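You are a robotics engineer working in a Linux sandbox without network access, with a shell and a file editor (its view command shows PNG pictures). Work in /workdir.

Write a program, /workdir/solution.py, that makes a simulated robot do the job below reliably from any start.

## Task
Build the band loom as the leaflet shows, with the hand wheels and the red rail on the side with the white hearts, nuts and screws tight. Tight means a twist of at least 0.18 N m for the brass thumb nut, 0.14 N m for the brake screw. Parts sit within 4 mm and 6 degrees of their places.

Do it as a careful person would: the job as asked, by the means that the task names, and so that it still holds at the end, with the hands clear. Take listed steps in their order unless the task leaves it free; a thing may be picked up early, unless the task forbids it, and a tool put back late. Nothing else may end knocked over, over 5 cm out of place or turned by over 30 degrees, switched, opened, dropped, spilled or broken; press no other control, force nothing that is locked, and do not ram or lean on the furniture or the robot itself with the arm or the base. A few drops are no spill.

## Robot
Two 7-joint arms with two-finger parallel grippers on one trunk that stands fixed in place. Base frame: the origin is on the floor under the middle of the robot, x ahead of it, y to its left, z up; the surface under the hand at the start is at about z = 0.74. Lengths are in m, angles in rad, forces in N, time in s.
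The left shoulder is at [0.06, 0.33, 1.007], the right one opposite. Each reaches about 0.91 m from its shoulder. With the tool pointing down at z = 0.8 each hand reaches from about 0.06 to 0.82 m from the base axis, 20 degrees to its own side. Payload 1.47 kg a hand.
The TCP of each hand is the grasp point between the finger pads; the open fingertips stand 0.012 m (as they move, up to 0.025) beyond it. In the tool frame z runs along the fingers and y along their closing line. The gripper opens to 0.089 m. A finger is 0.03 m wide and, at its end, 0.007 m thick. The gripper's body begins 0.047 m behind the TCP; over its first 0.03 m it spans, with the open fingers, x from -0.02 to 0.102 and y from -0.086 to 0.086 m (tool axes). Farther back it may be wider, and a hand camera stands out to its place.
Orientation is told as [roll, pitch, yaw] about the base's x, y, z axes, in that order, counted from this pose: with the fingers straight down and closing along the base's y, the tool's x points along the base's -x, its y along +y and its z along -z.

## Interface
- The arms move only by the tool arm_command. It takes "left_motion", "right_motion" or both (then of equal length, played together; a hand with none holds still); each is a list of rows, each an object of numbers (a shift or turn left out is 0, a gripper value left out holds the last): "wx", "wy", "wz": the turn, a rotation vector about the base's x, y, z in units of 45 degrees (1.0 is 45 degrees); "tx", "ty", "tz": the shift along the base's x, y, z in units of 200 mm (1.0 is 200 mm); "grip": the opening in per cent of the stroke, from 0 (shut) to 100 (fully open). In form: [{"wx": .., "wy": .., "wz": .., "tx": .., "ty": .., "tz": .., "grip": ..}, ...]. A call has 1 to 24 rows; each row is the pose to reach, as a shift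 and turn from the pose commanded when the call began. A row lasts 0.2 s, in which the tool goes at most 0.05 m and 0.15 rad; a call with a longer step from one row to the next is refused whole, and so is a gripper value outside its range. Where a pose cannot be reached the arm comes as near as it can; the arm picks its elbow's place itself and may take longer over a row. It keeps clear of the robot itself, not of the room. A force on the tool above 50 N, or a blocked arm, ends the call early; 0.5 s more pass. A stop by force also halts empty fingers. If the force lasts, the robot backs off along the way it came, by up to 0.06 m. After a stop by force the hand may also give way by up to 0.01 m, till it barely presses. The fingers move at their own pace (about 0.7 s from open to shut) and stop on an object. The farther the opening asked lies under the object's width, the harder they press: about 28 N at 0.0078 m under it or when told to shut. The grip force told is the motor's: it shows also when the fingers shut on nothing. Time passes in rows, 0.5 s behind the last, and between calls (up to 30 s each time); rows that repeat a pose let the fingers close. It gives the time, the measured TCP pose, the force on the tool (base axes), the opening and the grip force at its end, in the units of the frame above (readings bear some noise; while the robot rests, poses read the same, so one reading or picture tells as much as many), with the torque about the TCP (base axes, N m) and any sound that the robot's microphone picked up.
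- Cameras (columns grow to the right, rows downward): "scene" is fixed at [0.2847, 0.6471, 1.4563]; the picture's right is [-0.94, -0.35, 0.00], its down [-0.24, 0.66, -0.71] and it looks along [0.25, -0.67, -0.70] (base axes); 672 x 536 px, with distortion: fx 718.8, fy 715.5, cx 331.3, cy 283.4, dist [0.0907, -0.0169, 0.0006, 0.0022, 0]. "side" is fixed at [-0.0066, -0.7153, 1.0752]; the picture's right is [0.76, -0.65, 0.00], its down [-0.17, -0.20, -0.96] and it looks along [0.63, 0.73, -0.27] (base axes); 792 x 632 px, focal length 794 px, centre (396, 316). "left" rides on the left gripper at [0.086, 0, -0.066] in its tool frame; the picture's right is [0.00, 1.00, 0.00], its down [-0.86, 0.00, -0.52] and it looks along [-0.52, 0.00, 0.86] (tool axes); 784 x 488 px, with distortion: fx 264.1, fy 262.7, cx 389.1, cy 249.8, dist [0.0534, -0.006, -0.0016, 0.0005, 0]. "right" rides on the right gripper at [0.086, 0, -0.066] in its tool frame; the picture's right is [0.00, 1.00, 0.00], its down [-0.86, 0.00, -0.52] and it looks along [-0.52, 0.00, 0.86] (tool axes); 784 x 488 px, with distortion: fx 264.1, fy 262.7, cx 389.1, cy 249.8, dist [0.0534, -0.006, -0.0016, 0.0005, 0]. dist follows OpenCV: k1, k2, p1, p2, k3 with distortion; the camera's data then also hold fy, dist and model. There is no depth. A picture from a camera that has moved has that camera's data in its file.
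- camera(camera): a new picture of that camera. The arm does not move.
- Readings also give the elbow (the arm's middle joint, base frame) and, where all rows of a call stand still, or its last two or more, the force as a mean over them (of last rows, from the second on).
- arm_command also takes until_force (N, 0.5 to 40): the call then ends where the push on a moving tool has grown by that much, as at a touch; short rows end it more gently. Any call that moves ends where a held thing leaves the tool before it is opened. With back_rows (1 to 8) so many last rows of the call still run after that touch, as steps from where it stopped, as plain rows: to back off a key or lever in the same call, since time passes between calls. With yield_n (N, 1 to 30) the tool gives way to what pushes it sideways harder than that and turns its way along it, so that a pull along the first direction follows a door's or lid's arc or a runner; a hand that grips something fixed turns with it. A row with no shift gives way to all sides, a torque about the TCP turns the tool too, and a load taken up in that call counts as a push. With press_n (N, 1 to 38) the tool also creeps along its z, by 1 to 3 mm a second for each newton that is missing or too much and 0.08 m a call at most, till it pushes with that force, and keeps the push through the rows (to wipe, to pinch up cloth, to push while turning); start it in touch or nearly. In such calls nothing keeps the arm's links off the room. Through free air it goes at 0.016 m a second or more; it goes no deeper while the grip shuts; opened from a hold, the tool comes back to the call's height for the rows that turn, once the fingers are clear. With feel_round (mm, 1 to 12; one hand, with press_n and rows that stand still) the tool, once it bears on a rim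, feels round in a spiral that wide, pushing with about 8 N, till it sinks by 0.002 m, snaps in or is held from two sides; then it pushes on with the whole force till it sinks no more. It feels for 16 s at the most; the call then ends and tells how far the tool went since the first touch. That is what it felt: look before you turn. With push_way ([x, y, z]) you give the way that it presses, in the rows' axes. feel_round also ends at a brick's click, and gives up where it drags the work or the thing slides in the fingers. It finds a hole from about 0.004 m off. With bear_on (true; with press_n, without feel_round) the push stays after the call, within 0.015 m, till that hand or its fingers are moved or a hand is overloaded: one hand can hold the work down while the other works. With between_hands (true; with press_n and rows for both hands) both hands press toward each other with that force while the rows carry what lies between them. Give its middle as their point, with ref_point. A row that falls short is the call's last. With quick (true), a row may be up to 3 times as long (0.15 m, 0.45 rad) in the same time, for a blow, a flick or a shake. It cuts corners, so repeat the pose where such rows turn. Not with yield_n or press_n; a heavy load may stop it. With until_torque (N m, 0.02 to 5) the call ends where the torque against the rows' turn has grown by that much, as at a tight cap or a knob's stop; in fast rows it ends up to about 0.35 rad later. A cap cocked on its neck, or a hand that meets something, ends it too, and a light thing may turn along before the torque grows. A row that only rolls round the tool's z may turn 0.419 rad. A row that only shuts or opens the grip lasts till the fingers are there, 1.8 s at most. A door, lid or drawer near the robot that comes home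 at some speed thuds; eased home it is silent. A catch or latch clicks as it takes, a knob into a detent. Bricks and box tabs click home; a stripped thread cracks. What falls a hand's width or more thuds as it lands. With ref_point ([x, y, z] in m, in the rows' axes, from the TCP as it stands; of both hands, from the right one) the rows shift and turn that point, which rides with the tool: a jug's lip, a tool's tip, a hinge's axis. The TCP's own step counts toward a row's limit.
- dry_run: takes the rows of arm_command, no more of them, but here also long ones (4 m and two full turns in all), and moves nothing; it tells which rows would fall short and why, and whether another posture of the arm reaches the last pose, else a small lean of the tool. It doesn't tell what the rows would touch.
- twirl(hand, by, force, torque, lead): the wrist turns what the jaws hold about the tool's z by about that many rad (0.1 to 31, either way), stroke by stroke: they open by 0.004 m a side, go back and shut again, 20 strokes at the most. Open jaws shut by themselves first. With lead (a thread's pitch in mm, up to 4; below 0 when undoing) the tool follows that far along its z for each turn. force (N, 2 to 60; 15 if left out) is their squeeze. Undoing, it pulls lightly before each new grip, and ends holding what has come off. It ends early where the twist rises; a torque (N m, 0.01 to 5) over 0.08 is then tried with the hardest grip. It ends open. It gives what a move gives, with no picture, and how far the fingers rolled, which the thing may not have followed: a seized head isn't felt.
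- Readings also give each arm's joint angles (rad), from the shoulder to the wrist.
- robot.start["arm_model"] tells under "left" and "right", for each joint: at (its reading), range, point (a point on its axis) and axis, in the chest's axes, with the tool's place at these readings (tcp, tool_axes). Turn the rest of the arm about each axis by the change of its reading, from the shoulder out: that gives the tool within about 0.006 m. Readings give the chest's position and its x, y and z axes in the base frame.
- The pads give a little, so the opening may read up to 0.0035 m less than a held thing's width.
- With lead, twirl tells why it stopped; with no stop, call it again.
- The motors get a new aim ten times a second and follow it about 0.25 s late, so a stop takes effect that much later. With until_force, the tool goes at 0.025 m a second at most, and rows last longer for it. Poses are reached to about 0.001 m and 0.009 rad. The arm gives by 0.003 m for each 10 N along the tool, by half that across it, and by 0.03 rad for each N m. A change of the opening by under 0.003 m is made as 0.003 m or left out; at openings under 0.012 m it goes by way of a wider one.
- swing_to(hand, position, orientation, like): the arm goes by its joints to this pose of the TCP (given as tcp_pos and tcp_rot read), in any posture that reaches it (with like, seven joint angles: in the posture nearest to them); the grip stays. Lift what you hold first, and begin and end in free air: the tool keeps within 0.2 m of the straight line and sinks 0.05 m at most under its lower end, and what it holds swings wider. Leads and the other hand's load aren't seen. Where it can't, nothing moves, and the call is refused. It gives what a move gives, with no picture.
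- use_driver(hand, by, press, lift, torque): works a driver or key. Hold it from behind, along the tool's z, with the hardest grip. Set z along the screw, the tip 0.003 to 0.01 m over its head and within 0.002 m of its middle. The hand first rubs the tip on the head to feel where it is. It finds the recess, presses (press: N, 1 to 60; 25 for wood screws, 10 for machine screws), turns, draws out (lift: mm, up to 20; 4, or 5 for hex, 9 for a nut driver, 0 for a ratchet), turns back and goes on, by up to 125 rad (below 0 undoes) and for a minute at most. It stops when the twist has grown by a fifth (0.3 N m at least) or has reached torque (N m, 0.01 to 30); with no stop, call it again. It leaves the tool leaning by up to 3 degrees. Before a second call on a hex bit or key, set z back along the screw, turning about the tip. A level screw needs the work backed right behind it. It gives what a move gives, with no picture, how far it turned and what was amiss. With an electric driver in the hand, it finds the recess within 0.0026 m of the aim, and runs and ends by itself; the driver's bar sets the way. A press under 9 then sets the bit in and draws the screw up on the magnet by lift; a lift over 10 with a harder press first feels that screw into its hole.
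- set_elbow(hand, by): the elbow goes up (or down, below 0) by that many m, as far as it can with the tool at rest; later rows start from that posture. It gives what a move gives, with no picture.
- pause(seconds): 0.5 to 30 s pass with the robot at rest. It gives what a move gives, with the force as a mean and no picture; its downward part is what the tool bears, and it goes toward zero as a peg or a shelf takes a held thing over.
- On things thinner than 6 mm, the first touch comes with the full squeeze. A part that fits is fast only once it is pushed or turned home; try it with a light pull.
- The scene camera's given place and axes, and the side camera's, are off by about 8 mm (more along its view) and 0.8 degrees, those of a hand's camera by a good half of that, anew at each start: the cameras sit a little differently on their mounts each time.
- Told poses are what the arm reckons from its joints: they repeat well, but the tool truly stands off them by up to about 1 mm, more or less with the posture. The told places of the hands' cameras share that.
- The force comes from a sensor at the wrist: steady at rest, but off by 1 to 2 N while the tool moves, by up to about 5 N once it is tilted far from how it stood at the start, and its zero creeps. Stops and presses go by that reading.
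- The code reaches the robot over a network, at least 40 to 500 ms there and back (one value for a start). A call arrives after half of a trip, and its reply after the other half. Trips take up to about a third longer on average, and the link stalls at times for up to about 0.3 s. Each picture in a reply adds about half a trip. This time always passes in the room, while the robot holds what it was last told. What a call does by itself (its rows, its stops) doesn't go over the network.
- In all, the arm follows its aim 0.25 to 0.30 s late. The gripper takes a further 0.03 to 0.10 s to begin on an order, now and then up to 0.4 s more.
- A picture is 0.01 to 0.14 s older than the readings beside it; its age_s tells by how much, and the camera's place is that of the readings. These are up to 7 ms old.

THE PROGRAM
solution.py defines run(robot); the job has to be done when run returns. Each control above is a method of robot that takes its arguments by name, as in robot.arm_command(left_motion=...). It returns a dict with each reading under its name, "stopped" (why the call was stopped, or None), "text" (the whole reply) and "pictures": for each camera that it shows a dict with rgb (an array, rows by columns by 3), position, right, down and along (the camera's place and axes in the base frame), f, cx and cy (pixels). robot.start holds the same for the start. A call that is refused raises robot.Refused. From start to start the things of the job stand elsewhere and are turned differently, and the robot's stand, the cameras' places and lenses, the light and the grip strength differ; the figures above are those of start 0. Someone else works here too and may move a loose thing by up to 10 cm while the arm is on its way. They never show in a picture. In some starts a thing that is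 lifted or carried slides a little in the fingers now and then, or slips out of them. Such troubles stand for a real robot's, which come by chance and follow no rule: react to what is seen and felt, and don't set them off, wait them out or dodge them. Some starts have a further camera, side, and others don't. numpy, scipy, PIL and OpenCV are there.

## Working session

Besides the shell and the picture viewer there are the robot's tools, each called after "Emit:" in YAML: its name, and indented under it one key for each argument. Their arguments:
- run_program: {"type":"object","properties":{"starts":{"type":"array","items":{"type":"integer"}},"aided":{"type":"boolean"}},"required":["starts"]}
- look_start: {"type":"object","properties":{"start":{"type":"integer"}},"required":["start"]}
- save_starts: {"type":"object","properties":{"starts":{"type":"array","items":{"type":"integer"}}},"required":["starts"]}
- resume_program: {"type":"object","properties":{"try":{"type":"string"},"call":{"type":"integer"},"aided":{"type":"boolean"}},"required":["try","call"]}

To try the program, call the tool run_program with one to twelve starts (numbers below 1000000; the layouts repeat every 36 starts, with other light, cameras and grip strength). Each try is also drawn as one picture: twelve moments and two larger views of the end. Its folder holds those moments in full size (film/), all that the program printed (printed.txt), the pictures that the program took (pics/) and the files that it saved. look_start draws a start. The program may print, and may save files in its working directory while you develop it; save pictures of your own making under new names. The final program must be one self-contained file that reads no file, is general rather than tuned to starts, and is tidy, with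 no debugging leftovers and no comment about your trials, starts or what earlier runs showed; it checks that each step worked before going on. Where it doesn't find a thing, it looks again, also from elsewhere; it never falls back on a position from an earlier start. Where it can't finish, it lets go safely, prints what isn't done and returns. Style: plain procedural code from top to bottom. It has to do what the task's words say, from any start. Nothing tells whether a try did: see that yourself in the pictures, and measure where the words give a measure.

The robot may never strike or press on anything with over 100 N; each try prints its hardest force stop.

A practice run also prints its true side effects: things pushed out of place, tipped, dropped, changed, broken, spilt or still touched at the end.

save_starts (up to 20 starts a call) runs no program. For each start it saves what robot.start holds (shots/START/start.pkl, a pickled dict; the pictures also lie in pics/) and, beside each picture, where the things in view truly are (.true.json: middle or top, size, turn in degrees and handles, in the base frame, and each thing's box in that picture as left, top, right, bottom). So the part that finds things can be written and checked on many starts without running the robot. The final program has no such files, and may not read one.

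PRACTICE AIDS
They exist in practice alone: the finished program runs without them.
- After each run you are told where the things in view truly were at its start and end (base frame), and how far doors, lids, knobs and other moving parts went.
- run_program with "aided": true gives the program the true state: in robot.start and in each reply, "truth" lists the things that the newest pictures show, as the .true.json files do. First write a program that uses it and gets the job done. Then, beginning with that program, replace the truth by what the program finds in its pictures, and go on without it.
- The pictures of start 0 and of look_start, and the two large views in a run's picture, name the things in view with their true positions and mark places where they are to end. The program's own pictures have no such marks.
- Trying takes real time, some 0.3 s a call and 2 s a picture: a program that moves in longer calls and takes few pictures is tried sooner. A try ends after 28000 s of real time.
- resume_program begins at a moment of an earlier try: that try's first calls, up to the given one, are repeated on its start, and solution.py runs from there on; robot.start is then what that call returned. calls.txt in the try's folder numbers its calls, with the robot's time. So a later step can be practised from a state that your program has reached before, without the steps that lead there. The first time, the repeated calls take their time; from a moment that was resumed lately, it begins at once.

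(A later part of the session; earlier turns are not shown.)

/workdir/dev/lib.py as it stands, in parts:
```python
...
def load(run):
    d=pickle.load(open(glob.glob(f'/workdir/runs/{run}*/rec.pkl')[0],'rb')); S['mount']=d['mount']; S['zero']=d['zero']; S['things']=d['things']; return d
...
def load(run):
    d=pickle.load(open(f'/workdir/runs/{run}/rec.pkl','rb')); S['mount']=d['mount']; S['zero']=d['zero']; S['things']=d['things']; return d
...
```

```bash
cd /workdir && sed -n 1,180p solution.py
```

```text
"""Builds the band loom of the leaflet with two arms and their hand cameras.

Every thing is a small solid model.  The models are found in the pictures by their colours and edges,
and the same models serve to plan grips and paths that touch nothing.  Poses are 4 x 4 matrices.
"""
import itertools

import cv2
import numpy as np
from scipy.spatial.transform import Rotation

MM = 0.001
X, Y, Z = np.eye(3)
HANDS = ("left", "right")
TABLE_Z, MAT_Z, BASE_Z = 0.740, 0.748, 0.772
CRUISE_Z = 0.822  # the lowest level at which things are carried
FULL_GAP = 0.089
PLAY = 0.014  # how much wider than a part the fingers open
APPROACH = 0.055  # the straight last stretch to a grip
HOVER = 0.012  # how far over its place a part is lined up
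SLACK = 0.008  # a part that ends no more than this too high has entered its seat
PITCH, THREAD = 0.001, 0.006  # the threads' pitch and their length till tight
SURE, LIKELY = 0.55, 0.42  # how well a model has to agree with the pictures
TOOL_AT_ZERO = np.diag([-1.0, 1.0, -1.0])
CAMERA_AT = np.array([0.0865, 0.0, -0.0657])
CAMERA_AXES = np.array([[0.0, -0.8559, -0.5171], [1.0, 0.0, 0.0], [0.0, -0.5171, 0.8559]])

# Solids in mm: boxes (x0, x1, y0, y1, z0, z1) and drums along z (radius, z0, z1, x, y).
# Marks on their faces: rings (radius, z, x, y) and pits (x0, x1, y0, y1, z).
# rests: the thing's own directions that may point up as it lies.  poises: more of them, in which it isn't steady.
# flip: a half turn about this axis doesn't show.  footed: it matters all the same, for it puts the thing on its head.
RAIL_BOXES = [(-128, 128, -9, 9, -3, 9), (-115.7, -104.3, -9, 9, -9, -3), (104.3, 115.7, -9, 9, -9, -3)]
RAIL_RINGS = [(3.7, 9, 0, 0), (3.7, -3, 0, 0)]
BEAM_DRUMS = [(19.8, -90.5, -82, 0, 0), (6, -82, 79, 0, 0), (15, -56, 56, 0, 0)]
SHAPES = {
    "base": dict(
        colour="blue", rests=[Z], flip=Z, bevel=0.1, boxes=[(-90, 90, -150, 150, -24, 0)],
        drums=[(3, 0, 90, -68, 0), (3, 0, 90, 68, 0)],
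        pits=[(x - 9.4, x + 9.4, y - 16.4, y + 16.4, 0) for x in (-68, 68) for y in (-110, 110)]
        + [(x - 18.4, x + 18.4, -16.4, 16.4, 0) for x in (-59, 59)]),
    "mat": dict(colour="green", rests=[Z], flip=Z, boxes=[(-180, 180, -425, 425, -8, 0)]),
    "leaflet": dict(colour="white", rests=[0.866 * Z - 0.5 * X], boxes=[(-1, 1, -210.5, 210.5, -12, 290)]),
    "cradle": dict(colour="wood", rests=[Z], flip=Z, boxes=[(x - 9, x + 9, *rest) for x in (-68, 68) for rest in (
        (-16, 16, -18, -2), (-16, -6.3, -2, 17.7), (6.3, 16, -2, 17.7))]),
    "heddle stand": dict(colour="wood", rests=[Z], flip=Z, boxes=[(-14, 14, -58, 58, -9, 10)]),
    "screw block": dict(colour="wood", rests=[Z], flip=Z, boxes=[(-50, 50, -15, 15, -12, 12)],
                        rings=[(3.8, 12, -30, 0), (3.8, 12, 30, 0)]),
    "notched post": dict(colour="wood", rests=[Z, -Z, X, Y], flip=Z, boxes=[
        (-16, 16, -9, 9, -34, 14), (-16, -6.6, -9, 9, 14, 34), (6.6, 16, -9, 9, 14, 34)]),
    "grooved post": dict(
        colour="wood", rests=[Z, X, Y, -Y], flip=Y, footed=True, rings=[(4, -34, 0, 9), (4, 34, 0, 9)],
        boxes=[(-16, 16, -10, 18, -34, 34), (-16, -3.7, -18, -10, -34, 34), (3.7, 16, -18, -10, -34, 34)]),
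    "warp beam": dict(colour="striped", rests=[X], drums=BEAM_DRUMS + [(20, -44, 44, 0, 0)],
                      rings=[(20, z, 0, 0) for z in range(-28, 29, 8)]),
    "cloth beam": dict(colour="cream", rests=[X], drums=BEAM_DRUMS + [(15.4, -44, 44, 0, 0)]),
    "red rail": dict(colour="red", rests=[Z, -Z, Y], flip=Z, boxes=RAIL_BOXES,
                     rings=RAIL_RINGS + [(2.8, z, x, 0) for x in (-110, 110) for z in (-9, 9)]),
    "blue rail": dict(colour="blue", rests=[Z, -Z, Y], flip=Z, boxes=RAIL_BOXES, rings=RAIL_RINGS),
    "washer": dict(colour="brown", rests=[Z, X], flip=X, bevel=0.35, drums=[(12, -4, 4, 0, 0)],
                   rings=[(3.7, -4, 0, 0), (3.7, 4, 0, 0)]),
    "nut": dict(colour="brass", rests=[Z, -Z, X], bevel=0.35, drums=[(13, -3, 7, 0, 0), (7, -7, -3, 0, 0)],
                rings=[(3.5, -7, 0, 0), (3.5, 7, 0, 0)]),
    "screw": dict(colour="grey", rests=[X, -Z], poises=[0.881 * X + 0.473 * Z], shank=range(-14, 3, 2),
                  bevel=0.5, drums=[(13, 6, 16, 0, 0), (3, -16, 6, 0, 0)]),
    "heddle": dict(colour="orange", rests=[X], poises=[Z], flip=Z,
                   boxes=[(-2.8, 2.8, -48, 48, -45, 29), (-5.8, 5.8, -33.7, 33.7, 29, 44.5)]),
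}

# Grips in mm: the closing axis, the width there, the points to grip and how far the fingertips may reach past them.
POST_POINTS = [(0, 0, -21), (0, 0, 0), (0, 0, 21)]
POST_END_GRIP = (Z, 68, [(0, 0, 0)], (5, -3))
RAIL_POINTS = [(x, 0, 3) for x in (0, -45, 45, -70, 70, -115, 115)]
RAIL_GRIPS = [(Y, 18, RAIL_POINTS, (8, 3.5, 0)), (Z, 12, [(0, 0, 3)], (6, 0, -4))]
BEAM_POINTS = [(0, 0, -8), (0, 0, -36), (0, 0, 36)]
BEAM_END_GRIPS = [(Y, 12, [(0, 0, 74)], (6, 3)), (Z, 8.5, [(0, 0, -86.25)], (-9,))]
GRIPS = {
    "notched post": [(Y, 18, POST_POINTS, (11, 3, -5)), (X, 32, POST_POINTS, (11, 3, -5)), POST_END_GRIP],
    "grooved post": [(X, 32, POST_POINTS, (11, 3)), (Y, 36, POST_POINTS, (11, 3)), POST_END_GRIP],
    "warp beam": [(Y, 40, BEAM_POINTS, (12, 7, 4))] + BEAM_END_GRIPS,
    "cloth beam": [(Y, 30.8, BEAM_POINTS, (12, 7, 4))] + BEAM_END_GRIPS,
    "red rail": RAIL_GRIPS,
    "blue rail": RAIL_GRIPS,
    "washer": [(Y, 24, [(0, 0, 0)], (8, 2, 0.5, -1.5, -3.5)), (Z, 8, [(0, 0, 0)], (6, 0))],
    "nut": [(Y, 26, [(0, 0, 2)], (6, 3.5, 1.5, -1, -3)), (Z, 14, [(0, 0, 0)], (7, 0))],
    "screw": [(Y, 26, [(0, 0, 11)], (8, 5, 3, 1.5, 0)), (Z, 11.8, [(0, 0, 11)], (6, 0, -5.5, -8)),
              (Y, 6, [(0, 0, -2), (0, 0, -8), (0, 0, -13)], (5, 2))],
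    "heddle": [(X, 12, [(0, 0, 37)], (6,)), (Y, 68, [(0, 0, 37)], (6, 2, -2, -7))],
}

HOLDERS = {"warp beam": "cradle", "cloth beam": "cradle", "heddle": "heddle stand"}

# Ranges of hue in degrees, and of saturation and brightness as shares of the most.
COLOURS = {
    "blue": [(190, 245, 0.2, 1, 0.08, 1)],
    "green": [(95, 180, 0.12, 1, 0.08, 1)],
    "red": [(-25, 16, 0.3, 1, 0.12, 1)],
    "wood": [(18, 62, 0.15, 0.85, 0.15, 1)],
    "orange": [(14, 45, 0.35, 1, 0.12, 1)],
    "brown": [(0, 33, 0.15, 0.9, 0.12, 1)],
    "cream": [(15, 75, 0.03, 0.75, 0.2, 1)],
    "white": [(0, 360, 0, 0.3, 0.4, 1)],
    "striped": [(180, 430, 0, 1, 0.15, 1)],
    "brass": [(30, 85, 0.18, 1, 0.12, 1), (0, 360, 0, 0.25, 0.72, 1)],
    "grey": [(0, 360, 0, 0.19, 0, 0.7), (180, 440, 0, 0.28, 0, 0.6), (0, 360, 0, 0.5, 0, 0.14)],
    "steel": [(0, 360, 0, 0.19, 0, 1), (180, 440, 0, 0.28, 0, 0.6), (0, 360, 0, 0.5, 0, 0.14)],
}

# The state of the work: the robot's last readings, its calibration, the things, the seats and what each hand holds.
S = {}


class Trouble(Exception):
    """A step did not go as planned."""


class Blocked(Trouble):
    """The hand can't get to a pose."""


# ---------------------------------------------------------------- poses

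def turn(axis, degrees):
    """Rotation matrices about an axis, for one angle or many."""
    return Rotation.from_rotvec(np.multiply.outer(np.radians(degrees), axis)).as_matrix()


def rotvec(R):
    return Rotation.from_matrix(R).as_rotvec()


def pose(p=(0, 0, 0), R=np.eye(3)):
    p, R = np.asarray(p, float), np.asarray(R, float)
    T = np.zeros(np.broadcast_shapes(p.shape[:-1], R.shape[:-2]) + (4, 4))
    T[..., :3, :3], T[..., :3, 3], T[..., 3, 3] = R, p, 1
    return T


def inverse(T):
    R = np.swapaxes(T[..., :3, :3], -1, -2)
    return pose(-np.einsum("...ij,...j->...i", R, T[..., :3, 3]), R)


def shifted(T, shift):
    return pose(T[..., :3, 3] + shift, T[..., :3, :3])


def nudged(T, step):
    """The pose shifted by step[:3] and turned about its own origin by step[3:], in base axes."""
    return pose(T[:3, 3] + step[:3], Rotation.from_rotvec(step[3:]).as_matrix() @ T[:3, :3])


def step_between(A, B):
    return np.r_[B[:3, 3] - A[:3, 3], rotvec(B[:3, :3] @ A[:3, :3].T)]


def apply(T, points):
    return np.asarray(points) @ T[:3, :3].T + T[:3, 3]


def length(v):
    return np.sqrt(np.einsum("...i,...i", v, v))


def unit(v):
    return v / np.maximum(length(v), 1e-9)[..., None]


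def turn_onto(a, b):
    """The shortest turn that takes one direction to another."""
    axis = np.cross(a, b)
    if length(axis) < 1e-6:
        axis = np.cross(a, np.eye(3)[np.argmin(np.abs(a))])
    return turn(unit(axis), np.degrees(np.arccos(np.clip(unit(a) @ unit(b), -1, 1))))


# ---------------------------------------------------------------- solid models

def inside(model, points):
    """Which points lie in the model's solids."""
    p = points[:, None]
```

Emit:
run_program:
  starts: [1000,1003,1009,1012,1016,1019,1022,1026,1029,1033]
  aided: false

```text
start 1000: the program ran to its end; ended at 1777 s after 535 calls; force stops 0; side effects: none; picture: runs/026_start1000/film.png
truly, at the start (base frame, m): notched post middle [0.602, 0.154, 0.782], turned -180.0 degrees; notched post middle [0.548, 0.348, 0.782], turned -100.0 degrees; notched post middle [0.735, 0.112, 0.774], turned -108.0 degrees; notched post middle [0.677, 0.37, 0.782], turned -109.0 degrees; grooved post middle [0.622, 0.351, 0.782], turned 169.0 degrees; wooden washer middle [0.411, 0.144, 0.752], turned 28.0 degrees; grooved post middle [0.771, 0.311, 0.774], turned -174.0 degrees; wooden washer middle [0.519, 0.252, 0.752], turned -132.0 degrees; warp beam middle [0.562, -0.245, 0.77], turned -90.0 degrees; cloth beam middle [0.562, -0.315, 0.77], turned -90.0 degrees; brake rail middle [0.431, -0.101, 0.757], turned 86.0 degrees; plain rail middle [0.692, -0.02, 0.757], turned -90.0 degrees; rigid heddle middle [0.61, -0.405, 0.796], turned -90.0 degrees; brass thumb nut middle [0.381, 0.302, 0.755], turned -79.0 degrees; brass thumb nut middle [0.376, 0.075, 0.755], turned 65.0 degrees; brake screw middle [0.528, -0.381, 0.761], turned 35.0 degrees
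truly, at the end (base frame, m): notched post middle [0.491, -0.131, 0.79], turned 90.0 degrees; notched post middle [0.628, 0.089, 0.79], turned -90.0 degrees; notched post middle [0.628, -0.131, 0.79], turned -90.0 degrees; notched post middle [0.492, 0.089, 0.79], turned -90.0 degrees; grooved post middle [0.618, -0.021, 0.79], turned -90.0 degrees; wooden washer middle [0.492, -0.022, 0.84], turned -53.0 degrees; grooved post middle [0.501, -0.021, 0.79], turned 90.0 degrees; wooden washer middle [0.628, -0.021, 0.84], turned 164.0 degrees; warp beam middle [0.552, 0.089, 0.81], turned -90.0 degrees; cloth beam middle [0.552, -0.131, 0.81], turned -90.0 degrees; brake rail middle [0.492, -0.022, 0.827], turned 90.0 degrees; plain rail middle [0.627, -0.02, 0.827], turned -90.0 degrees; rigid heddle middle [0.559, -0.021, 0.817], turned -90.0 degrees; brass thumb nut middle [0.628, -0.021, 0.851], turned -111.0 degrees; brass thumb nut middle [0.492, -0.021, 0.851], turned 54.0 degrees; brake screw middle [0.492, -0.132, 0.832], turned -61.0 degrees
Trying again: the blue rail slipped out of the fingers
Trying again: the blue rail was not gripped as planned
The loom is built.

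start 1003: the program ran to its end; ended at 1709 s after 501 calls; force stops 0; side effects: none; picture: runs/026_start1003/film.png
truly, at the start (base frame, m): notched post middle [0.59, 0.145, 0.782], turned -86.0 degrees; notched post middle [0.59, 0.22, 0.782], turned -97.0 degrees; notched post middle [0.767, 0.222, 0.774], turned 157.0 degrees; notched post middle [0.674, 0.173, 0.782], turned -133.0 degrees; grooved post middle [0.528, 0.218, 0.782], turned -86.0 degrees; wooden washer middle [0.454, 0.35, 0.752], turned -98.0 degrees; grooved post middle [0.72, 0.316, 0.782], turned 65.0 degrees; wooden washer middle [0.535, 0.269, 0.752], turned 78.0 degrees; warp beam middle [0.562, -0.295, 0.77], turned -90.0 degrees; cloth beam middle [0.562, -0.365, 0.77], turned -90.0 degrees; brake rail middle [0.415, -0.07, 0.757], turned -90.0 degrees; plain rail middle [0.692, -0.014, 0.757], turned -96.0 degrees; rigid heddle middle [0.61, -0.455, 0.796], turned -90.0 degrees; brass thumb nut middle [0.374, 0.228, 0.755], turned -168.0 degrees; brass thumb nut middle [0.375, 0.01, 0.755], turned 164.0 degrees; brake screw middle [0.688, -0.406, 0.761], turned -145.0 degrees
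truly, at the end (base frame, m): notched post middle [0.628, -0.181, 0.79], turned -90.0 degrees; notched post middle [0.492, -0.181, 0.79], turned -90.0 degrees; notched post middle [0.493, 0.039, 0.79], turned 90.0 degrees; notched post middle [0.629, 0.039, 0.79], turned -90.0 degrees; grooved post middle [0.619, -0.071, 0.79], turned -90.0 degrees; wooden washer middle [0.629, -0.071, 0.84], turned -88.0 degrees; grooved post middle [0.501, -0.071, 0.79], turned 90.0 degrees; wooden washer middle [0.493, -0.071, 0.84], turned -20.0 degrees; warp beam middle [0.553, 0.039, 0.81], turned -90.0 degrees; cloth beam middle [0.552, -0.18, 0.81], turned -90.0 degrees; brake rail middle [0.493, -0.07, 0.827], turned -91.0 degrees; plain rail middle [0.628, -0.071, 0.827], turned -90.0 degrees; rigid heddle middle [0.561, -0.072, 0.817], turned -90.0 degrees; brass thumb nut middle [0.628, -0.071, 0.851], turned 151.0 degrees; brass thumb nut middle [0.492, -0.071, 0.851], turned 154.0 degrees; brake screw middle [0.494, 0.04, 0.832], turned 35.0 degrees
Trying again: the screw needs a second look
The loom is built.

start 1009: the program ran to its end; ended at 1801 s after 497 calls; force stops 0; side effects: none; picture: runs/026_start1009/film.png
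truly, at the start (base frame, m): notched post middle [0.61, 0.188, 0.782], turned -108.0 degrees; notched post middle [0.586, 0.303, 0.782], turned 127.0 degrees; notched post middle [0.831, 0.22, 0.774], turned 104.0 degrees; notched post middle [0.78, 0.261, 0.749], turned 101.0 degrees; grooved post middle [0.531, 0.36, 0.782], turned 149.0 degrees; wooden washer middle [0.513, 0.176, 0.752], turned -76.0 degrees; grooved post middle [0.868, 0.296, 0.774], turned -49.0 degrees; wooden washer middle [0.51, 0.27, 0.752], turned -90.0 degrees; warp beam middle [0.562, -0.245, 0.77], turned -90.0 degrees; cloth beam middle [0.562, -0.315, 0.77], turned -90.0 degrees; brake rail middle [0.415, -0.02, 0.757], turned -90.0 degrees; plain rail middle [0.73, -0.238, 0.753], turned -85.0 degrees; rigid heddle middle [0.61, -0.405, 0.796], turned -90.0 degrees; brass thumb nut middle [0.425, 0.354, 0.755], turned -123.0 degrees; brass thumb nut middle [0.374, 0.197, 0.755], turned 167.0 degrees; brake screw middle [0.678, -0.365, 0.761], turned 163.0 degrees
truly, at the end (base frame, m): notched post middle [0.628, -0.129, 0.79], turned -90.0 degrees; notched post middle [0.491, -0.13, 0.79], turned 90.0 degrees; notched post middle [0.628, 0.091, 0.79], turned 90.0 degrees; notched post middle [0.492, 0.09, 0.79], turned 90.0 degrees; grooved post middle [0.619, -0.019, 0.79], turned -90.0 degrees; wooden washer middle [0.491, -0.019, 0.84], turned -47.0 degrees; grooved post middle [0.501, -0.019, 0.79], turned 90.0 degrees; wooden washer middle [0.627, -0.02, 0.84], turned -180.0 degrees; warp beam middle [0.553, 0.09, 0.81], turned -90.0 degrees; cloth beam middle [0.552, -0.129, 0.81], turned -90.0 degrees; brake rail middle [0.491, -0.019, 0.827], turned -91.0 degrees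; plain rail middle [0.627, -0.019, 0.827], turned -90.0 degrees; rigid heddle middle [0.56, -0.019, 0.817], turned -90.0 degrees; brass thumb nut middle [0.491, -0.02, 0.851], turned -175.0 degrees; brass thumb nut middle [0.627, -0.02, 0.851], turned 124.0 degrees; brake screw middle [0.49, -0.129, 0.832], turned -80.0 degrees
The loom is built.

start 1012: the program ran to its end; ended at 1634 s after 438 calls; force stops 0; side effects: none; picture: runs/026_start1012/film.png
truly, at the start (base frame, m): notched post middle [0.585, 0.184, 0.782], turned 5.0 degrees; notched post middle [0.49, 0.32, 0.782], turned -97.0 degrees; notched post middle [0.602, 0.244, 0.782], turned -129.0 degrees; notched post middle [0.587, 0.417, 0.782], turned 104.0 degrees; grooved post middle [0.461, 0.38, 0.782], turned 153.0 degrees; wooden washer middle [0.306, 0.418, 0.752], turned 25.0 degrees; grooved post middle [0.73, 0.344, 0.774], turned -109.0 degrees; wooden washer middle [0.4, 0.365, 0.752], turned 5.0 degrees; warp beam middle [0.462, -0.195, 0.77], turned -90.0 degrees; cloth beam middle [0.462, -0.265, 0.77], turned -90.0 degrees; brake rail middle [0.315, 0.03, 0.757], turned -90.0 degrees; plain rail middle [0.592, 0.03, 0.757], turned -90.0 degrees; rigid heddle middle [0.51, -0.355, 0.796], turned -90.0 degrees; brass thumb nut middle [0.263, 0.131, 0.755], turned 126.0 degrees; brass thumb nut middle [0.419, 0.257, 0.755], turned -140.0 degrees; brake screw middle [0.346, -0.299, 0.761], turned -79.0 degrees
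truly, at the end (base frame, m): notched post middle [0.393, -0.082, 0.79], turned -90.0 degrees; notched post middle [0.527, 0.139, 0.79], turned -89.0 degrees; notched post middle [0.391, 0.138, 0.79], turned -90.0 degrees; notched post middle [0.528, -0.081, 0.79], turned 90.0 degrees; grooved post middle [0.401, 0.028, 0.79], turned 91.0 degrees; wooden washer middle [0.392, 0.029, 0.84], turned -81.0 degrees; grooved post middle [0.519, 0.029, 0.79], turned -89.0 degrees; wooden washer middle [0.528, 0.029, 0.84], turned -88.0 degrees; warp beam middle [0.451, 0.139, 0.81], turned -90.0 degrees; cloth beam middle [0.452, -0.081, 0.81], turned -90.0 degrees; brake rail middle [0.392, 0.028, 0.827], turned -90.0 degrees; plain rail middle [0.527, 0.029, 0.827], turned -90.0 degrees; rigid heddle middle [0.46, 0.028, 0.817], turned -90.0 degrees; brass thumb nut middle [0.392, 0.028, 0.851], turned 99.0 degrees; brass thumb nut middle [0.528, 0.029, 0.851], turned -168.0 degrees; brake screw middle [0.392, 0.138, 0.832], turned -38.0 degrees
Trying again: the screw needs a second look
The loom is built.

start 1016: the program ran to its end; ended at 1764 s after 474 calls; force stops 0; side effects: none; picture: runs/026_start1016/film.png
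truly, at the start (base frame, m): notched post middle [0.664, 0.342, 0.782], turned -135.0 degrees; notched post middle [0.625, 0.286, 0.782], turned -40.0 degrees; notched post middle [0.761, -0.022, 0.756], turned -8.0 degrees; notched post middle [0.701, 0.255, 0.782], turned -178.0 degrees; grooved post middle [0.612, 0.36, 0.782], turned -94.0 degrees; wooden washer middle [0.495, 0.416, 0.748], turned 140.0 degrees; grooved post middle [0.707, 0.14, 0.782], turned 107.0 degrees; wooden washer middle [0.506, 0.324, 0.752], turned -19.0 degrees; warp beam middle [0.562, -0.245, 0.77], turned -90.0 degrees; cloth beam middle [0.562, -0.315, 0.77], turned -90.0 degrees; brake rail middle [0.415, -0.02, 0.757], turned -90.0 degrees; plain rail middle [0.692, -0.02, 0.757], turned -90.0 degrees; rigid heddle middle [0.61, -0.405, 0.796], turned -90.0 degrees; brass thumb nut middle [0.611, 0.416, 0.748], turned 77.0 degrees; brass thumb nut middle [0.354, 0.31, 0.752], turned -163.0 degrees; brake screw middle [0.413, -0.343, 0.761], turned -2.0 degrees
truly, at the end (base frame, m): notched post middle [0.629, 0.089, 0.79], turned -90.0 degrees; notched post middle [0.491, -0.13, 0.79], turned -90.0 degrees; notched post middle [0.492, 0.09, 0.79], turned -91.0 degrees; notched post middle [0.627, -0.131, 0.79], turned 90.0 degrees; grooved post middle [0.618, -0.021, 0.79], turned -90.0 degrees; wooden washer middle [0.492, -0.021, 0.84], turned -47.0 degrees; grooved post middle [0.5, -0.02, 0.79], turned 90.0 degrees; wooden washer middle [0.628, -0.022, 0.84], turned -106.0 degrees; warp beam middle [0.552, 0.089, 0.81], turned -91.0 degrees; cloth beam middle [0.552, -0.13, 0.81], turned -90.0 degrees; brake rail middle [0.492, -0.02, 0.827], turned -90.0 degrees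; plain rail middle [0.627, -0.02, 0.827], turned -90.0 degrees; rigid heddle middle [0.56, -0.021, 0.817], turned -90.0 degrees; brass thumb nut middle [0.628, -0.021, 0.851], turned -32.0 degrees; brass thumb nut middle [0.492, -0.02, 0.851], turned -41.0 degrees; brake screw middle [0.492, 0.09, 0.832], turned 106.0 degrees
Trying again: the washer was not gripped as planned
Trying again: the screw does not show where it was
The loom is built.

start 1019: the program ran to its end; ended at 1746 s after 529 calls; force stops 0; side effects: none; picture: runs/026_start1019/film.png
truly, at the start (base frame, m): notched post middle [0.663, 0.08, 0.782], turned -90.0 degrees; notched post middle [0.508, 0.326, 0.782], turned 70.0 degrees; notched post middle [0.641, 0.139, 0.782], turned 110.0 degrees; notched post middle [0.725, 0.293, 0.774], turned 50.0 degrees; grooved post middle [0.566, 0.324, 0.782], turned 114.0 degrees; wooden washer middle [0.353, 0.192, 0.752], turned 96.0 degrees; grooved post middle [0.665, 0.403, 0.782], turned 51.0 degrees; wooden washer middle [0.457, 0.348, 0.752], turned -34.0 degrees; warp beam middle [0.512, -0.195, 0.77], turned -90.0 degrees; cloth beam middle [0.512, -0.265, 0.77], turned -90.0 degrees; brake rail middle [0.389, -0.063, 0.757], turned 92.0 degrees; plain rail middle [0.647, -0.206, 0.757], turned 86.0 degrees; rigid heddle middle [0.56, -0.355, 0.796], turned -90.0 degrees; brass thumb nut middle [0.381, 0.423, 0.755], turned -70.0 degrees; brass thumb nut middle [0.458, 0.446, 0.755], turned 104.0 degrees; brake screw middle [0.379, -0.276, 0.761], turned -119.0 degrees
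truly, at the end (base frame, m): notched post middle [0.576, 0.14, 0.79], turned -89.0 degrees; notched post middle [0.578, -0.079, 0.79], turned 90.0 degrees; notched post middle [0.442, -0.081, 0.79], turned 90.0 degrees; notched post middle [0.44, 0.139, 0.79], turned 90.0 degrees; grooved post middle [0.45, 0.029, 0.79], turned 90.0 degrees; wooden washer middle [0.576, 0.03, 0.84], turned 6.0 degrees; grooved post middle [0.568, 0.031, 0.79], turned -90.0 degrees; wooden washer middle [0.441, 0.03, 0.84], turned 127.0 degrees; warp beam middle [0.5, 0.14, 0.81], turned -89.0 degrees; cloth beam middle [0.502, -0.08, 0.81], turned -90.0 degrees; brake rail middle [0.441, 0.029, 0.827], turned 90.0 degrees; plain rail middle [0.577, 0.031, 0.827], turned 90.0 degrees; rigid heddle middle [0.509, 0.03, 0.817], turned -89.0 degrees; brass thumb nut middle [0.577, 0.031, 0.851], turned -125.0 degrees; brass thumb nut middle [0.441, 0.03, 0.851], turned 31.0 degrees; brake screw middle [0.44, 0.139, 0.832], turned 94.0 degrees
Trying again: the notched post needs a second look
Trying again: the warp beam slipped out of the fingers
Trying again: the washer slipped out of the fingers
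Trying again: the screw does not show where it was
Trying again: the screw does not show where it was
Trying again: the screw needs a second look
The loom is built.

start 1022: the program ran to its end; ended at 1531 s after 457 calls; force stops 0; side effects: none; picture: runs/026_start1022/film.png
truly, at the start (base frame, m): notched post middle [0.751, 0.177, 0.782], turned 80.0 degrees; notched post middle [0.597, 0.268, 0.782], turned 72.0 degrees; notched post middle [0.863, 0.239, 0.774], turned 14.0 degrees; notched post middle [0.741, 0.371, 0.782], turned 166.0 degrees; grooved post middle [0.666, 0.376, 0.782], turned -119.0 degrees; wooden washer middle [0.441, 0.237, 0.752], turned 5.0 degrees; grooved post middle [0.761, 0.31, 0.782], turned 135.0 degrees; wooden washer middle [0.619, 0.314, 0.752], turned 177.0 degrees; warp beam middle [0.612, -0.245, 0.77], turned -90.0 degrees; cloth beam middle [0.612, -0.315, 0.77], turned -90.0 degrees; brake rail middle [0.465, -0.02, 0.757], turned -90.0 degrees; plain rail middle [0.742, -0.02, 0.757], turned -90.0 degrees; rigid heddle middle [0.66, -0.405, 0.796], turned -90.0 degrees; brass thumb nut middle [0.4, 0.322, 0.749], turned 136.0 degrees; brass thumb nut middle [0.538, 0.203, 0.755], turned -67.0 degrees; brake screw middle [0.468, -0.314, 0.761], turned -1.0 degrees
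truly, at the end (base frame, m): notched post middle [0.679, -0.131, 0.79], turned 90.0 degrees; notched post middle [0.543, -0.132, 0.79], turned 90.0 degrees; notched post middle [0.541, 0.088, 0.79], turned -90.0 degrees; notched post middle [0.677, 0.089, 0.79], turned 90.0 degrees; grooved post middle [0.669, -0.021, 0.79], turned -90.0 degrees; wooden washer middle [0.678, -0.021, 0.84], turned 35.0 degrees; grooved post middle [0.551, -0.021, 0.79], turned 91.0 degrees; wooden washer middle [0.542, -0.022, 0.84], turned 103.0 degrees; warp beam middle [0.602, 0.089, 0.81], turned -90.0 degrees; cloth beam middle [0.603, -0.131, 0.81], turned -90.0 degrees; brake rail middle [0.542, -0.022, 0.827], turned -90.0 degrees; plain rail middle [0.678, -0.021, 0.827], turned 90.0 degrees; rigid heddle middle [0.611, -0.021, 0.817], turned -90.0 degrees; brass thumb nut middle [0.542, -0.022, 0.851], turned 145.0 degrees; brass thumb nut middle [0.678, -0.021, 0.851], turned -91.0 degrees; brake screw middle [0.542, 0.088, 0.832], turned 93.0 degrees
The loom is built.

start 1026: the program ran to its end; ended at 1691 s after 516 calls; force stops 0; side effects: none; picture: runs/026_start1026/film.png
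truly, at the start (base frame, m): notched post middle [0.608, 0.339, 0.782], turned -123.0 degrees; notched post middle [0.427, 0.411, 0.782], turned -31.0 degrees; notched post middle [0.541, 0.326, 0.782], turned 77.0 degrees; notched post middle [0.675, 0.35, 0.774], turned 116.0 degrees; grooved post middle [0.531, 0.397, 0.782], turned -13.0 degrees; wooden washer middle [0.448, 0.256, 0.752], turned -176.0 degrees; grooved post middle [0.669, 0.412, 0.756], turned 131.0 degrees; wooden washer middle [0.41, 0.32, 0.752], turned -90.0 degrees; warp beam middle [0.462, -0.195, 0.77], turned -90.0 degrees; cloth beam middle [0.462, -0.265, 0.77], turned -90.0 degrees; brake rail middle [0.315, 0.03, 0.757], turned -90.0 degrees; plain rail middle [0.623, -0.002, 0.753], turned 83.0 degrees; rigid heddle middle [0.51, -0.355, 0.796], turned -90.0 degrees; brass thumb nut middle [0.292, 0.239, 0.755], turned 102.0 degrees; brass thumb nut middle [0.563, 0.449, 0.755], turned -52.0 degrees; brake screw middle [0.407, -0.331, 0.761], turned 173.0 degrees
truly, at the end (base frame, m): notched post middle [0.529, 0.141, 0.79], turned -90.0 degrees; notched post middle [0.392, -0.079, 0.79], turned -90.0 degrees; notched post middle [0.529, -0.079, 0.79], turned 90.0 degrees; notched post middle [0.392, 0.141, 0.79], turned 90.0 degrees; grooved post middle [0.52, 0.031, 0.79], turned -90.0 degrees; wooden washer middle [0.393, 0.031, 0.84], turned 109.0 degrees; grooved post middle [0.401, 0.031, 0.79], turned 90.0 degrees; wooden washer middle [0.529, 0.031, 0.84], turned 180.0 degrees; warp beam middle [0.453, 0.141, 0.81], turned -90.0 degrees; cloth beam middle [0.453, -0.078, 0.81], turned -90.0 degrees; brake rail middle [0.392, 0.031, 0.827], turned -90.0 degrees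; plain rail middle [0.529, 0.031, 0.827], turned 90.0 degrees; rigid heddle middle [0.46, 0.031, 0.817], turned -90.0 degrees; brass thumb nut middle [0.392, 0.031, 0.851], turned 61.0 degrees; brass thumb nut middle [0.528, 0.031, 0.851], turned -116.0 degrees; brake screw middle [0.392, 0.141, 0.832], turned 70.0 degrees
Trying again: the grooved post does not show where it was
Trying again: the screw does not show where it was
Trying again: the screw needs a second look
The loom is built.

start 1029: the program ran to its end; ended at 1674 s after 493 calls; force stops 0; side effects: none; picture: runs/026_start1029/film.png
truly, at the start (base frame, m): notched post middle [0.543, 0.292, 0.782], turned -109.0 degrees; notched post middle [0.469, 0.299, 0.782], turned -119.0 degrees; notched post middle [0.684, 0.312, 0.774], turned -31.0 degrees; notched post middle [0.591, 0.321, 0.782], turned 141.0 degrees; grooved post middle [0.503, 0.388, 0.782], turned 103.0 degrees; wooden washer middle [0.269, 0.182, 0.752], turned 119.0 degrees; grooved post middle [0.504, 0.234, 0.782], turned -66.0 degrees; wooden washer middle [0.444, 0.405, 0.752], turned -43.0 degrees; warp beam middle [0.462, -0.195, 0.77], turned -90.0 degrees; cloth beam middle [0.462, -0.265, 0.77], turned -90.0 degrees; brake rail middle [0.315, 0.03, 0.757], turned -90.0 degrees; plain rail middle [0.633, 0.043, 0.753], turned 83.0 degrees; rigid heddle middle [0.51, -0.355, 0.796], turned -90.0 degrees; brass thumb nut middle [0.272, 0.239, 0.755], turned 8.0 degrees; brass thumb nut middle [0.298, 0.365, 0.755], turned -89.0 degrees; brake screw middle [0.363, -0.335, 0.767], turned 151.0 degrees
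truly, at the end (base frame, m): notched post middle [0.392, 0.14, 0.79], turned -90.0 degrees; notched post middle [0.527, -0.08, 0.79], turned -90.0 degrees; notched post middle [0.391, -0.08, 0.79], turned -90.0 degrees; notched post middle [0.528, 0.14, 0.79], turned 90.0 degrees; grooved post middle [0.401, 0.03, 0.79], turned 90.0 degrees; wooden washer middle [0.528, 0.03, 0.84], turned 124.0 degrees; grooved post middle [0.519, 0.03, 0.79], turned -90.0 degrees; wooden washer middle [0.391, 0.03, 0.84], turned -148.0 degrees; warp beam middle [0.452, 0.14, 0.81], turned -90.0 degrees; cloth beam middle [0.451, -0.08, 0.81], turned -90.0 degrees; brake rail middle [0.392, 0.03, 0.827], turned -90.0 degrees; plain rail middle [0.528, 0.03, 0.827], turned 90.0 degrees; rigid heddle middle [0.459, 0.03, 0.817], turned -90.0 degrees; brass thumb nut middle [0.391, 0.031, 0.851], turned 0.0 degrees; brass thumb nut middle [0.527, 0.03, 0.851], turned -145.0 degrees; brake screw middle [0.393, 0.14, 0.832], turned -60.0 degrees
Trying again: the screw does not show where it was
Trying again: the screw does not show where it was
The loom is built.

start 1033: the program ran to its end; ended at 2037 s after 711 calls; force stops 0; side effects: none; picture: runs/026_start1033/film.png
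truly, at the start (base frame, m): notched post middle [0.769, 0.233, 0.749], turned -78.0 degrees; notched post middle [0.608, 0.256, 0.782], turned 61.0 degrees; notched post middle [0.686, 0.149, 0.782], turned 152.0 degrees; notched post middle [0.719, 0.339, 0.782], turned 165.0 degrees; grooved post middle [0.529, 0.338, 0.782], turned -53.0 degrees; wooden washer middle [0.392, 0.294, 0.752], turned -34.0 degrees; grooved post middle [0.676, 0.228, 0.782], turned -6.0 degrees; wooden washer middle [0.537, 0.288, 0.752], turned -104.0 degrees; warp beam middle [0.562, -0.245, 0.77], turned -90.0 degrees; cloth beam middle [0.562, -0.315, 0.77], turned -90.0 degrees; brake rail middle [0.415, -0.02, 0.757], turned -90.0 degrees; plain rail middle [0.692, -0.02, 0.757], turned -90.0 degrees; rigid heddle middle [0.61, -0.405, 0.796], turned -90.0 degrees; brass thumb nut middle [0.398, 0.183, 0.755], turned 171.0 degrees; brass thumb nut middle [0.371, 0.092, 0.755], turned 54.0 degrees; brake screw middle [0.494, -0.37, 0.761], turned 109.0 degrees
truly, at the end (base frame, m): notched post middle [0.492, 0.089, 0.79], turned -90.0 degrees; notched post middle [0.628, -0.13, 0.79], turned 90.0 degrees; notched post middle [0.492, -0.131, 0.79], turned 90.0 degrees; notched post middle [0.628, 0.09, 0.79], turned 90.0 degrees; grooved post middle [0.619, -0.02, 0.79], turned -90.0 degrees; wooden washer middle [0.492, -0.021, 0.84], turned -125.0 degrees; grooved post middle [0.501, -0.021, 0.79], turned 90.0 degrees; wooden washer middle [0.628, -0.021, 0.84], turned 161.0 degrees; warp beam middle [0.552, 0.089, 0.81], turned -90.0 degrees; cloth beam middle [0.554, -0.131, 0.81], turned -90.0 degrees; brake rail middle [0.492, -0.02, 0.827], turned -90.0 degrees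; plain rail middle [0.628, -0.02, 0.827], turned -90.0 degrees; rigid heddle middle [0.56, -0.02, 0.817], turned -90.0 degrees; brass thumb nut middle [0.628, -0.02, 0.851], turned 126.0 degrees; brass thumb nut middle [0.492, -0.021, 0.851], turned 17.0 degrees; brake screw middle [0.492, -0.13, 0.832], turned -99.0 degrees
Trying again: the notched post slipped out of the fingers
Trying again: no way to grip the notched post was found
Trying again: no way to grip the notched post was found
Trying again: the screw did not go in
The loom is built.
```

```bash
cd /workdir && ls runs/026_start1033 runs/026_start1033/film | head -40; grep -n twirl runs/026_start1033/calls.txt | head -30; sed -n '/^def fasten/,/^def [a-z_]*(/p' solution.py | head -90
```

```text
runs/026_start1033:
calls.txt
film
film.png
pics
printed.txt
solution.py

runs/026_start1033/film:
00_0s.png
01_41s.png
02_116s.png
03_204s.png
04_292s.png
05_413s.png
06_633s.png
07_905s.png
08_1226s.png
09_1432s.png
10_1817s.png
11_2037s.png
376:376 853.7 s twirl
377:377 905.4 s twirl
378:378 959.8 s twirl
403:403 1055.0 s twirl
404:404 1106.2 s twirl
405:405 1163.5 s twirl
630:630 1626.3 s twirl
631:631 1686.1 s twirl
632:632 1722.5 s twirl
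680:680 1874.4 s twirl
681:681 1933.9 s twirl
682:682 1978.3 s twirl
def fasten(seat):
    """Grips a nut or screw that stands on its thread from above, and turns it till it is tight."""
    thing, kind = seat["part"], seat["kind"]
    radius, underside = S["models"][kind]["drums"][0, :2]
    gap, rise = 2 * radius + PLAY, underside + 2 * MM + tip_reach(2 * radius) - THREAD
    tools = pose(spot_pose(seat)[:3, 3] + rise * Z, turn(Z, np.arange(0, 360, 15)) @ TOOL_AT_ZERO)
    costs = efforts(tools, 2 * radius, PLAY, HOVER, obstacles([thing]))
    k, g = np.unravel_index(np.argmin(costs), costs.shape)
    if np.isinf(costs[k, g]):
        raise Blocked(f"the {kind} can't be reached from above")
    hand = HANDS[k]
    travel(hand, backed(tools[g], APPROACH), gap)
    on_thread(seat, take_view(hand))
    home, stopped = pose(spot_pose(seat)[:3, 3] + rise * Z, tools[g, :3, :3]), None
    if not reach_in(hand, backed(home, THREAD - thread_run(seat))):
        stopped = "the fingers met something"
        S["failed"].append((hand, tools[g]))
    for _ in range(0 if stopped else 4):
        reply = command("twirl", hand=hand, by=15, lead=PITCH / MM, torque=seat["torque"])
        stopped, seat["turned"] = reply["stopped"], seat["turned"] + abs(reply["fingers rolled"])
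        if stopped:
            break
        if tool_pose(hand)[2, 3] < home[2, 3] + 0.5 * MM:
            move(hand, backed(tool_pose(hand), 2.5 * MM))
    back_off(hand, gap)
    drop = on_thread(seat, take_view(hand))
    if "torque" not in str(stopped) or max(drop, thread_run(seat)) < 0.75 * THREAD:
        lose(thing)
        raise Trouble(f"the {kind} is not tight: {stopped}")
    seat["tight"] = True
    thing["pose"] = aligned(S["models"][kind], thing["pose"], shifted(spot_pose(seat), -THREAD * Z))


def thread_run(seat):
```

View /workdir/runs/026_start1033/film.png

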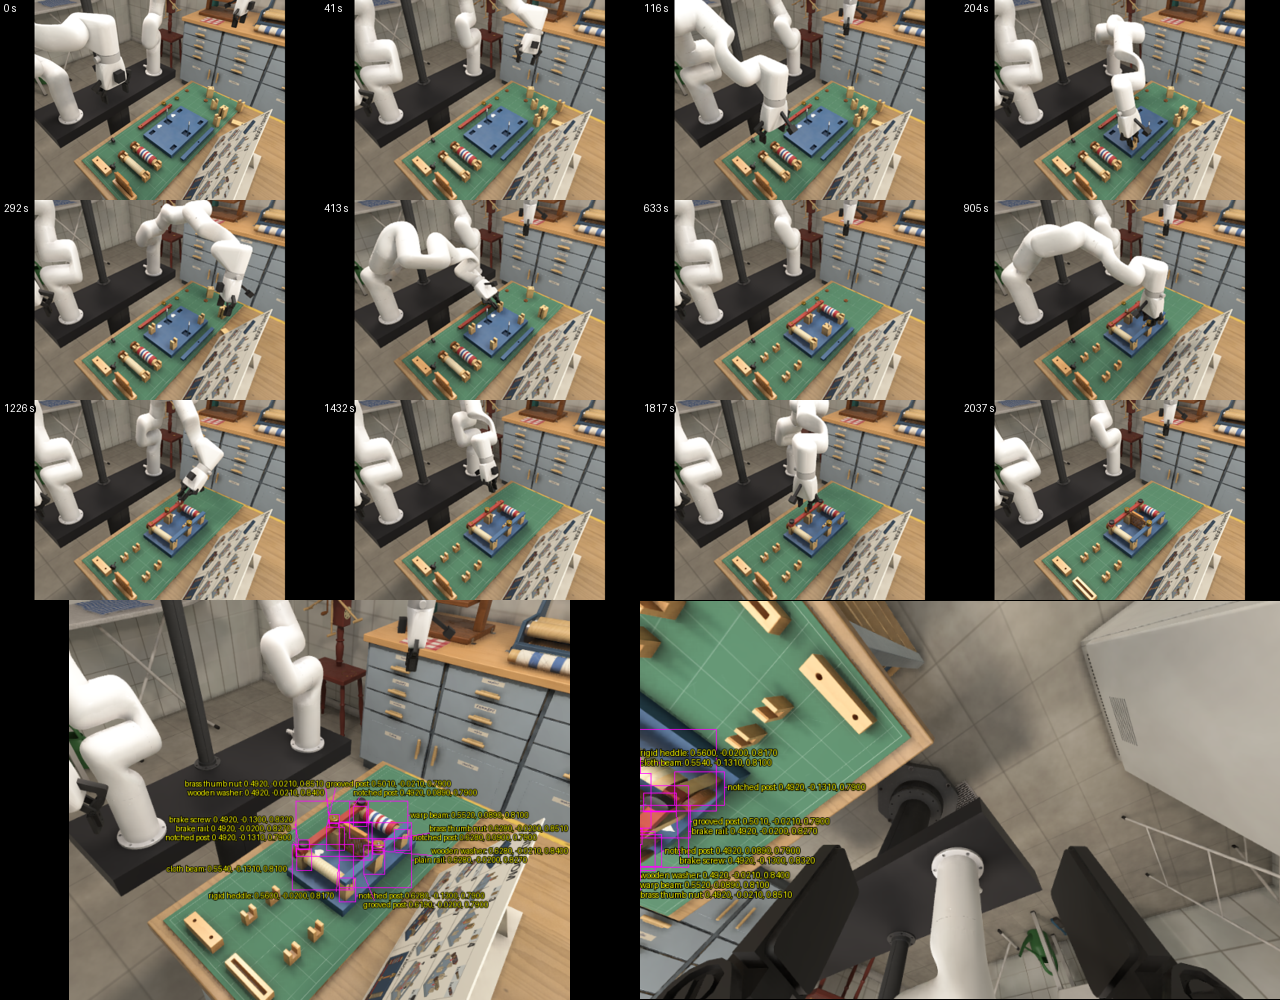

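```bash
cd /workdir && ls runs/026_start1033/pics | tail -8; tail -30 runs/026_start1033/calls.txt; cat runs/026_start1033/pics/$(ls runs/026_start1033/pics | grep json | tail -1) | head -c 900; sed -n '/^def check_loom/,/^def [a-z_]*(/p' solution.py
```

```text
761_right.json
761_right.png
763_right.json
763_right.png
765_right.json
765_right.png
768_right.json
768_right.png
682 1978.3 s twirl
683 1979.1 s arm_command
684 1980.5 s arm_command
685 1980.5 s camera
686 1986.3 s arm_command
687 1987.7 s arm_command
688 1990.5 s arm_command
689 1990.6 s camera
690 1991.7 s arm_command
691 1994.3 s arm_command
692 1995.3 s arm_command
693 1997.1 s arm_command
694 2001.0 s arm_command
695 2001.0 s camera
696 2002.9 s arm_command
697 2007.5 s arm_command
698 2012.3 s arm_command
699 2016.1 s arm_command
700 2017.6 s arm_command
701 2018.6 s arm_command
702 2020.0 s arm_command
703 2020.0 s camera
704 2021.5 s arm_command
705 2021.5 s camera
706 2025.1 s arm_command
707 2025.2 s camera
708 2029.8 s arm_command
709 2032.5 s arm_command
710 2032.5 s camera
711 2036.5 s arm_command
{"position": [0.5605, -0.1506, 0.9934], "right": [-1.0, 0.0002, -0.0049], "down": [-0.0035, 0.6475, 0.7621], "along": [0.0032, 0.7621, -0.6474], "f": 264.1, "cx": 389.1, "cy": 249.8, "fy": 262.7, "dist": [0.0534, -0.006, -0.0016, 0.0005, 0], "model": "radial", "age_s": 0.036}def check_loom():
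    """Looks at the loom from several sides, follows it if it was moved, and checks the parts that may have left it."""
    base = every("base")[0]
    views = look_closer(on_base(0, 0, 20), 3, 0.24)
    if follow_loom(views) < SURE:
        things, S["things"] = S["things"], [thing for thing in S["things"] if thing["kind"] == "mat"]
        fits = [c for c in candidates("base", views, base["pose"][:3, 3], 0.13, False, 2) if c["merit"] > 0.25]
        S["things"] = things
        if fits:
            shift_loom(aligned(S["models"]["base"], base["pose"], max(fits, key=lambda c: c["merit"])["pose"]))
            follow_loom(views)
    parts = [seat["part"] for seat in S["seats"] if seat["part"] and not (seat["torque"] and seat["tight"])]
    check_round(views, [part for part in parts if not covered(part)])


def locate(spot, view, held=()):
```

```bash
cd /workdir && cat > dev/ends.py <<'E'
"""ends.py RUNPREFIX -> pics/endsN.png: the last close pictures of every try, cropped to the loom"""
import sys,glob,json,cv2,numpy as np
tiles=[]
for d in sorted(glob.glob('/workdir/runs/%s*'%sys.argv[1])):
    js=sorted(glob.glob(d+'/pics/*.json'),key=lambda f:int(f.split('/')[-1].split('_')[0]))
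    js=[j for j in js if 'left' in j or 'right' in j][-4:]
    row=[]
    cams=[json.load(open(j)) for j in js]
    # loom = point nearest to the last three viewing rays
    A=np.zeros((3,3));b=np.zeros(3)
    for c in cams[-3:]:
        a=np.array(c['along']);P=np.eye(3)-np.outer(a,a);A+=P;b+=P@np.array(c['position'])
    p=np.linalg.lstsq(A,b,rcond=None)[0]
    for j,c in list(zip(js,cams))[-3:]:
        im=cv2.imread(j[:-5]+'.png')
        im=im[60:400,170:610]
        cv2.putText(im,d.split('/')[-1][4:],(4,16),0,0.55,(0,255,255),2)
        row.append(im)
    tiles.append(np.hstack(row))
for i in range(0,len(tiles),4):
    cv2.imwrite('/workdir/pics/ends%d.png'%(i//4),np.vstack(tiles[i:i+4]))
E
python3 dev/ends.py 026_; for d in runs/026_*; do echo $d $(grep -c twirl $d/calls.txt); done
```

```text
runs/026_start1000 12
runs/026_start1003 12
runs/026_start1009 12
runs/026_start1012 12
runs/026_start1016 12
runs/026_start1019 12
runs/026_start1022 12
runs/026_start1026 12
runs/026_start1029 12
runs/026_start1033 12
```

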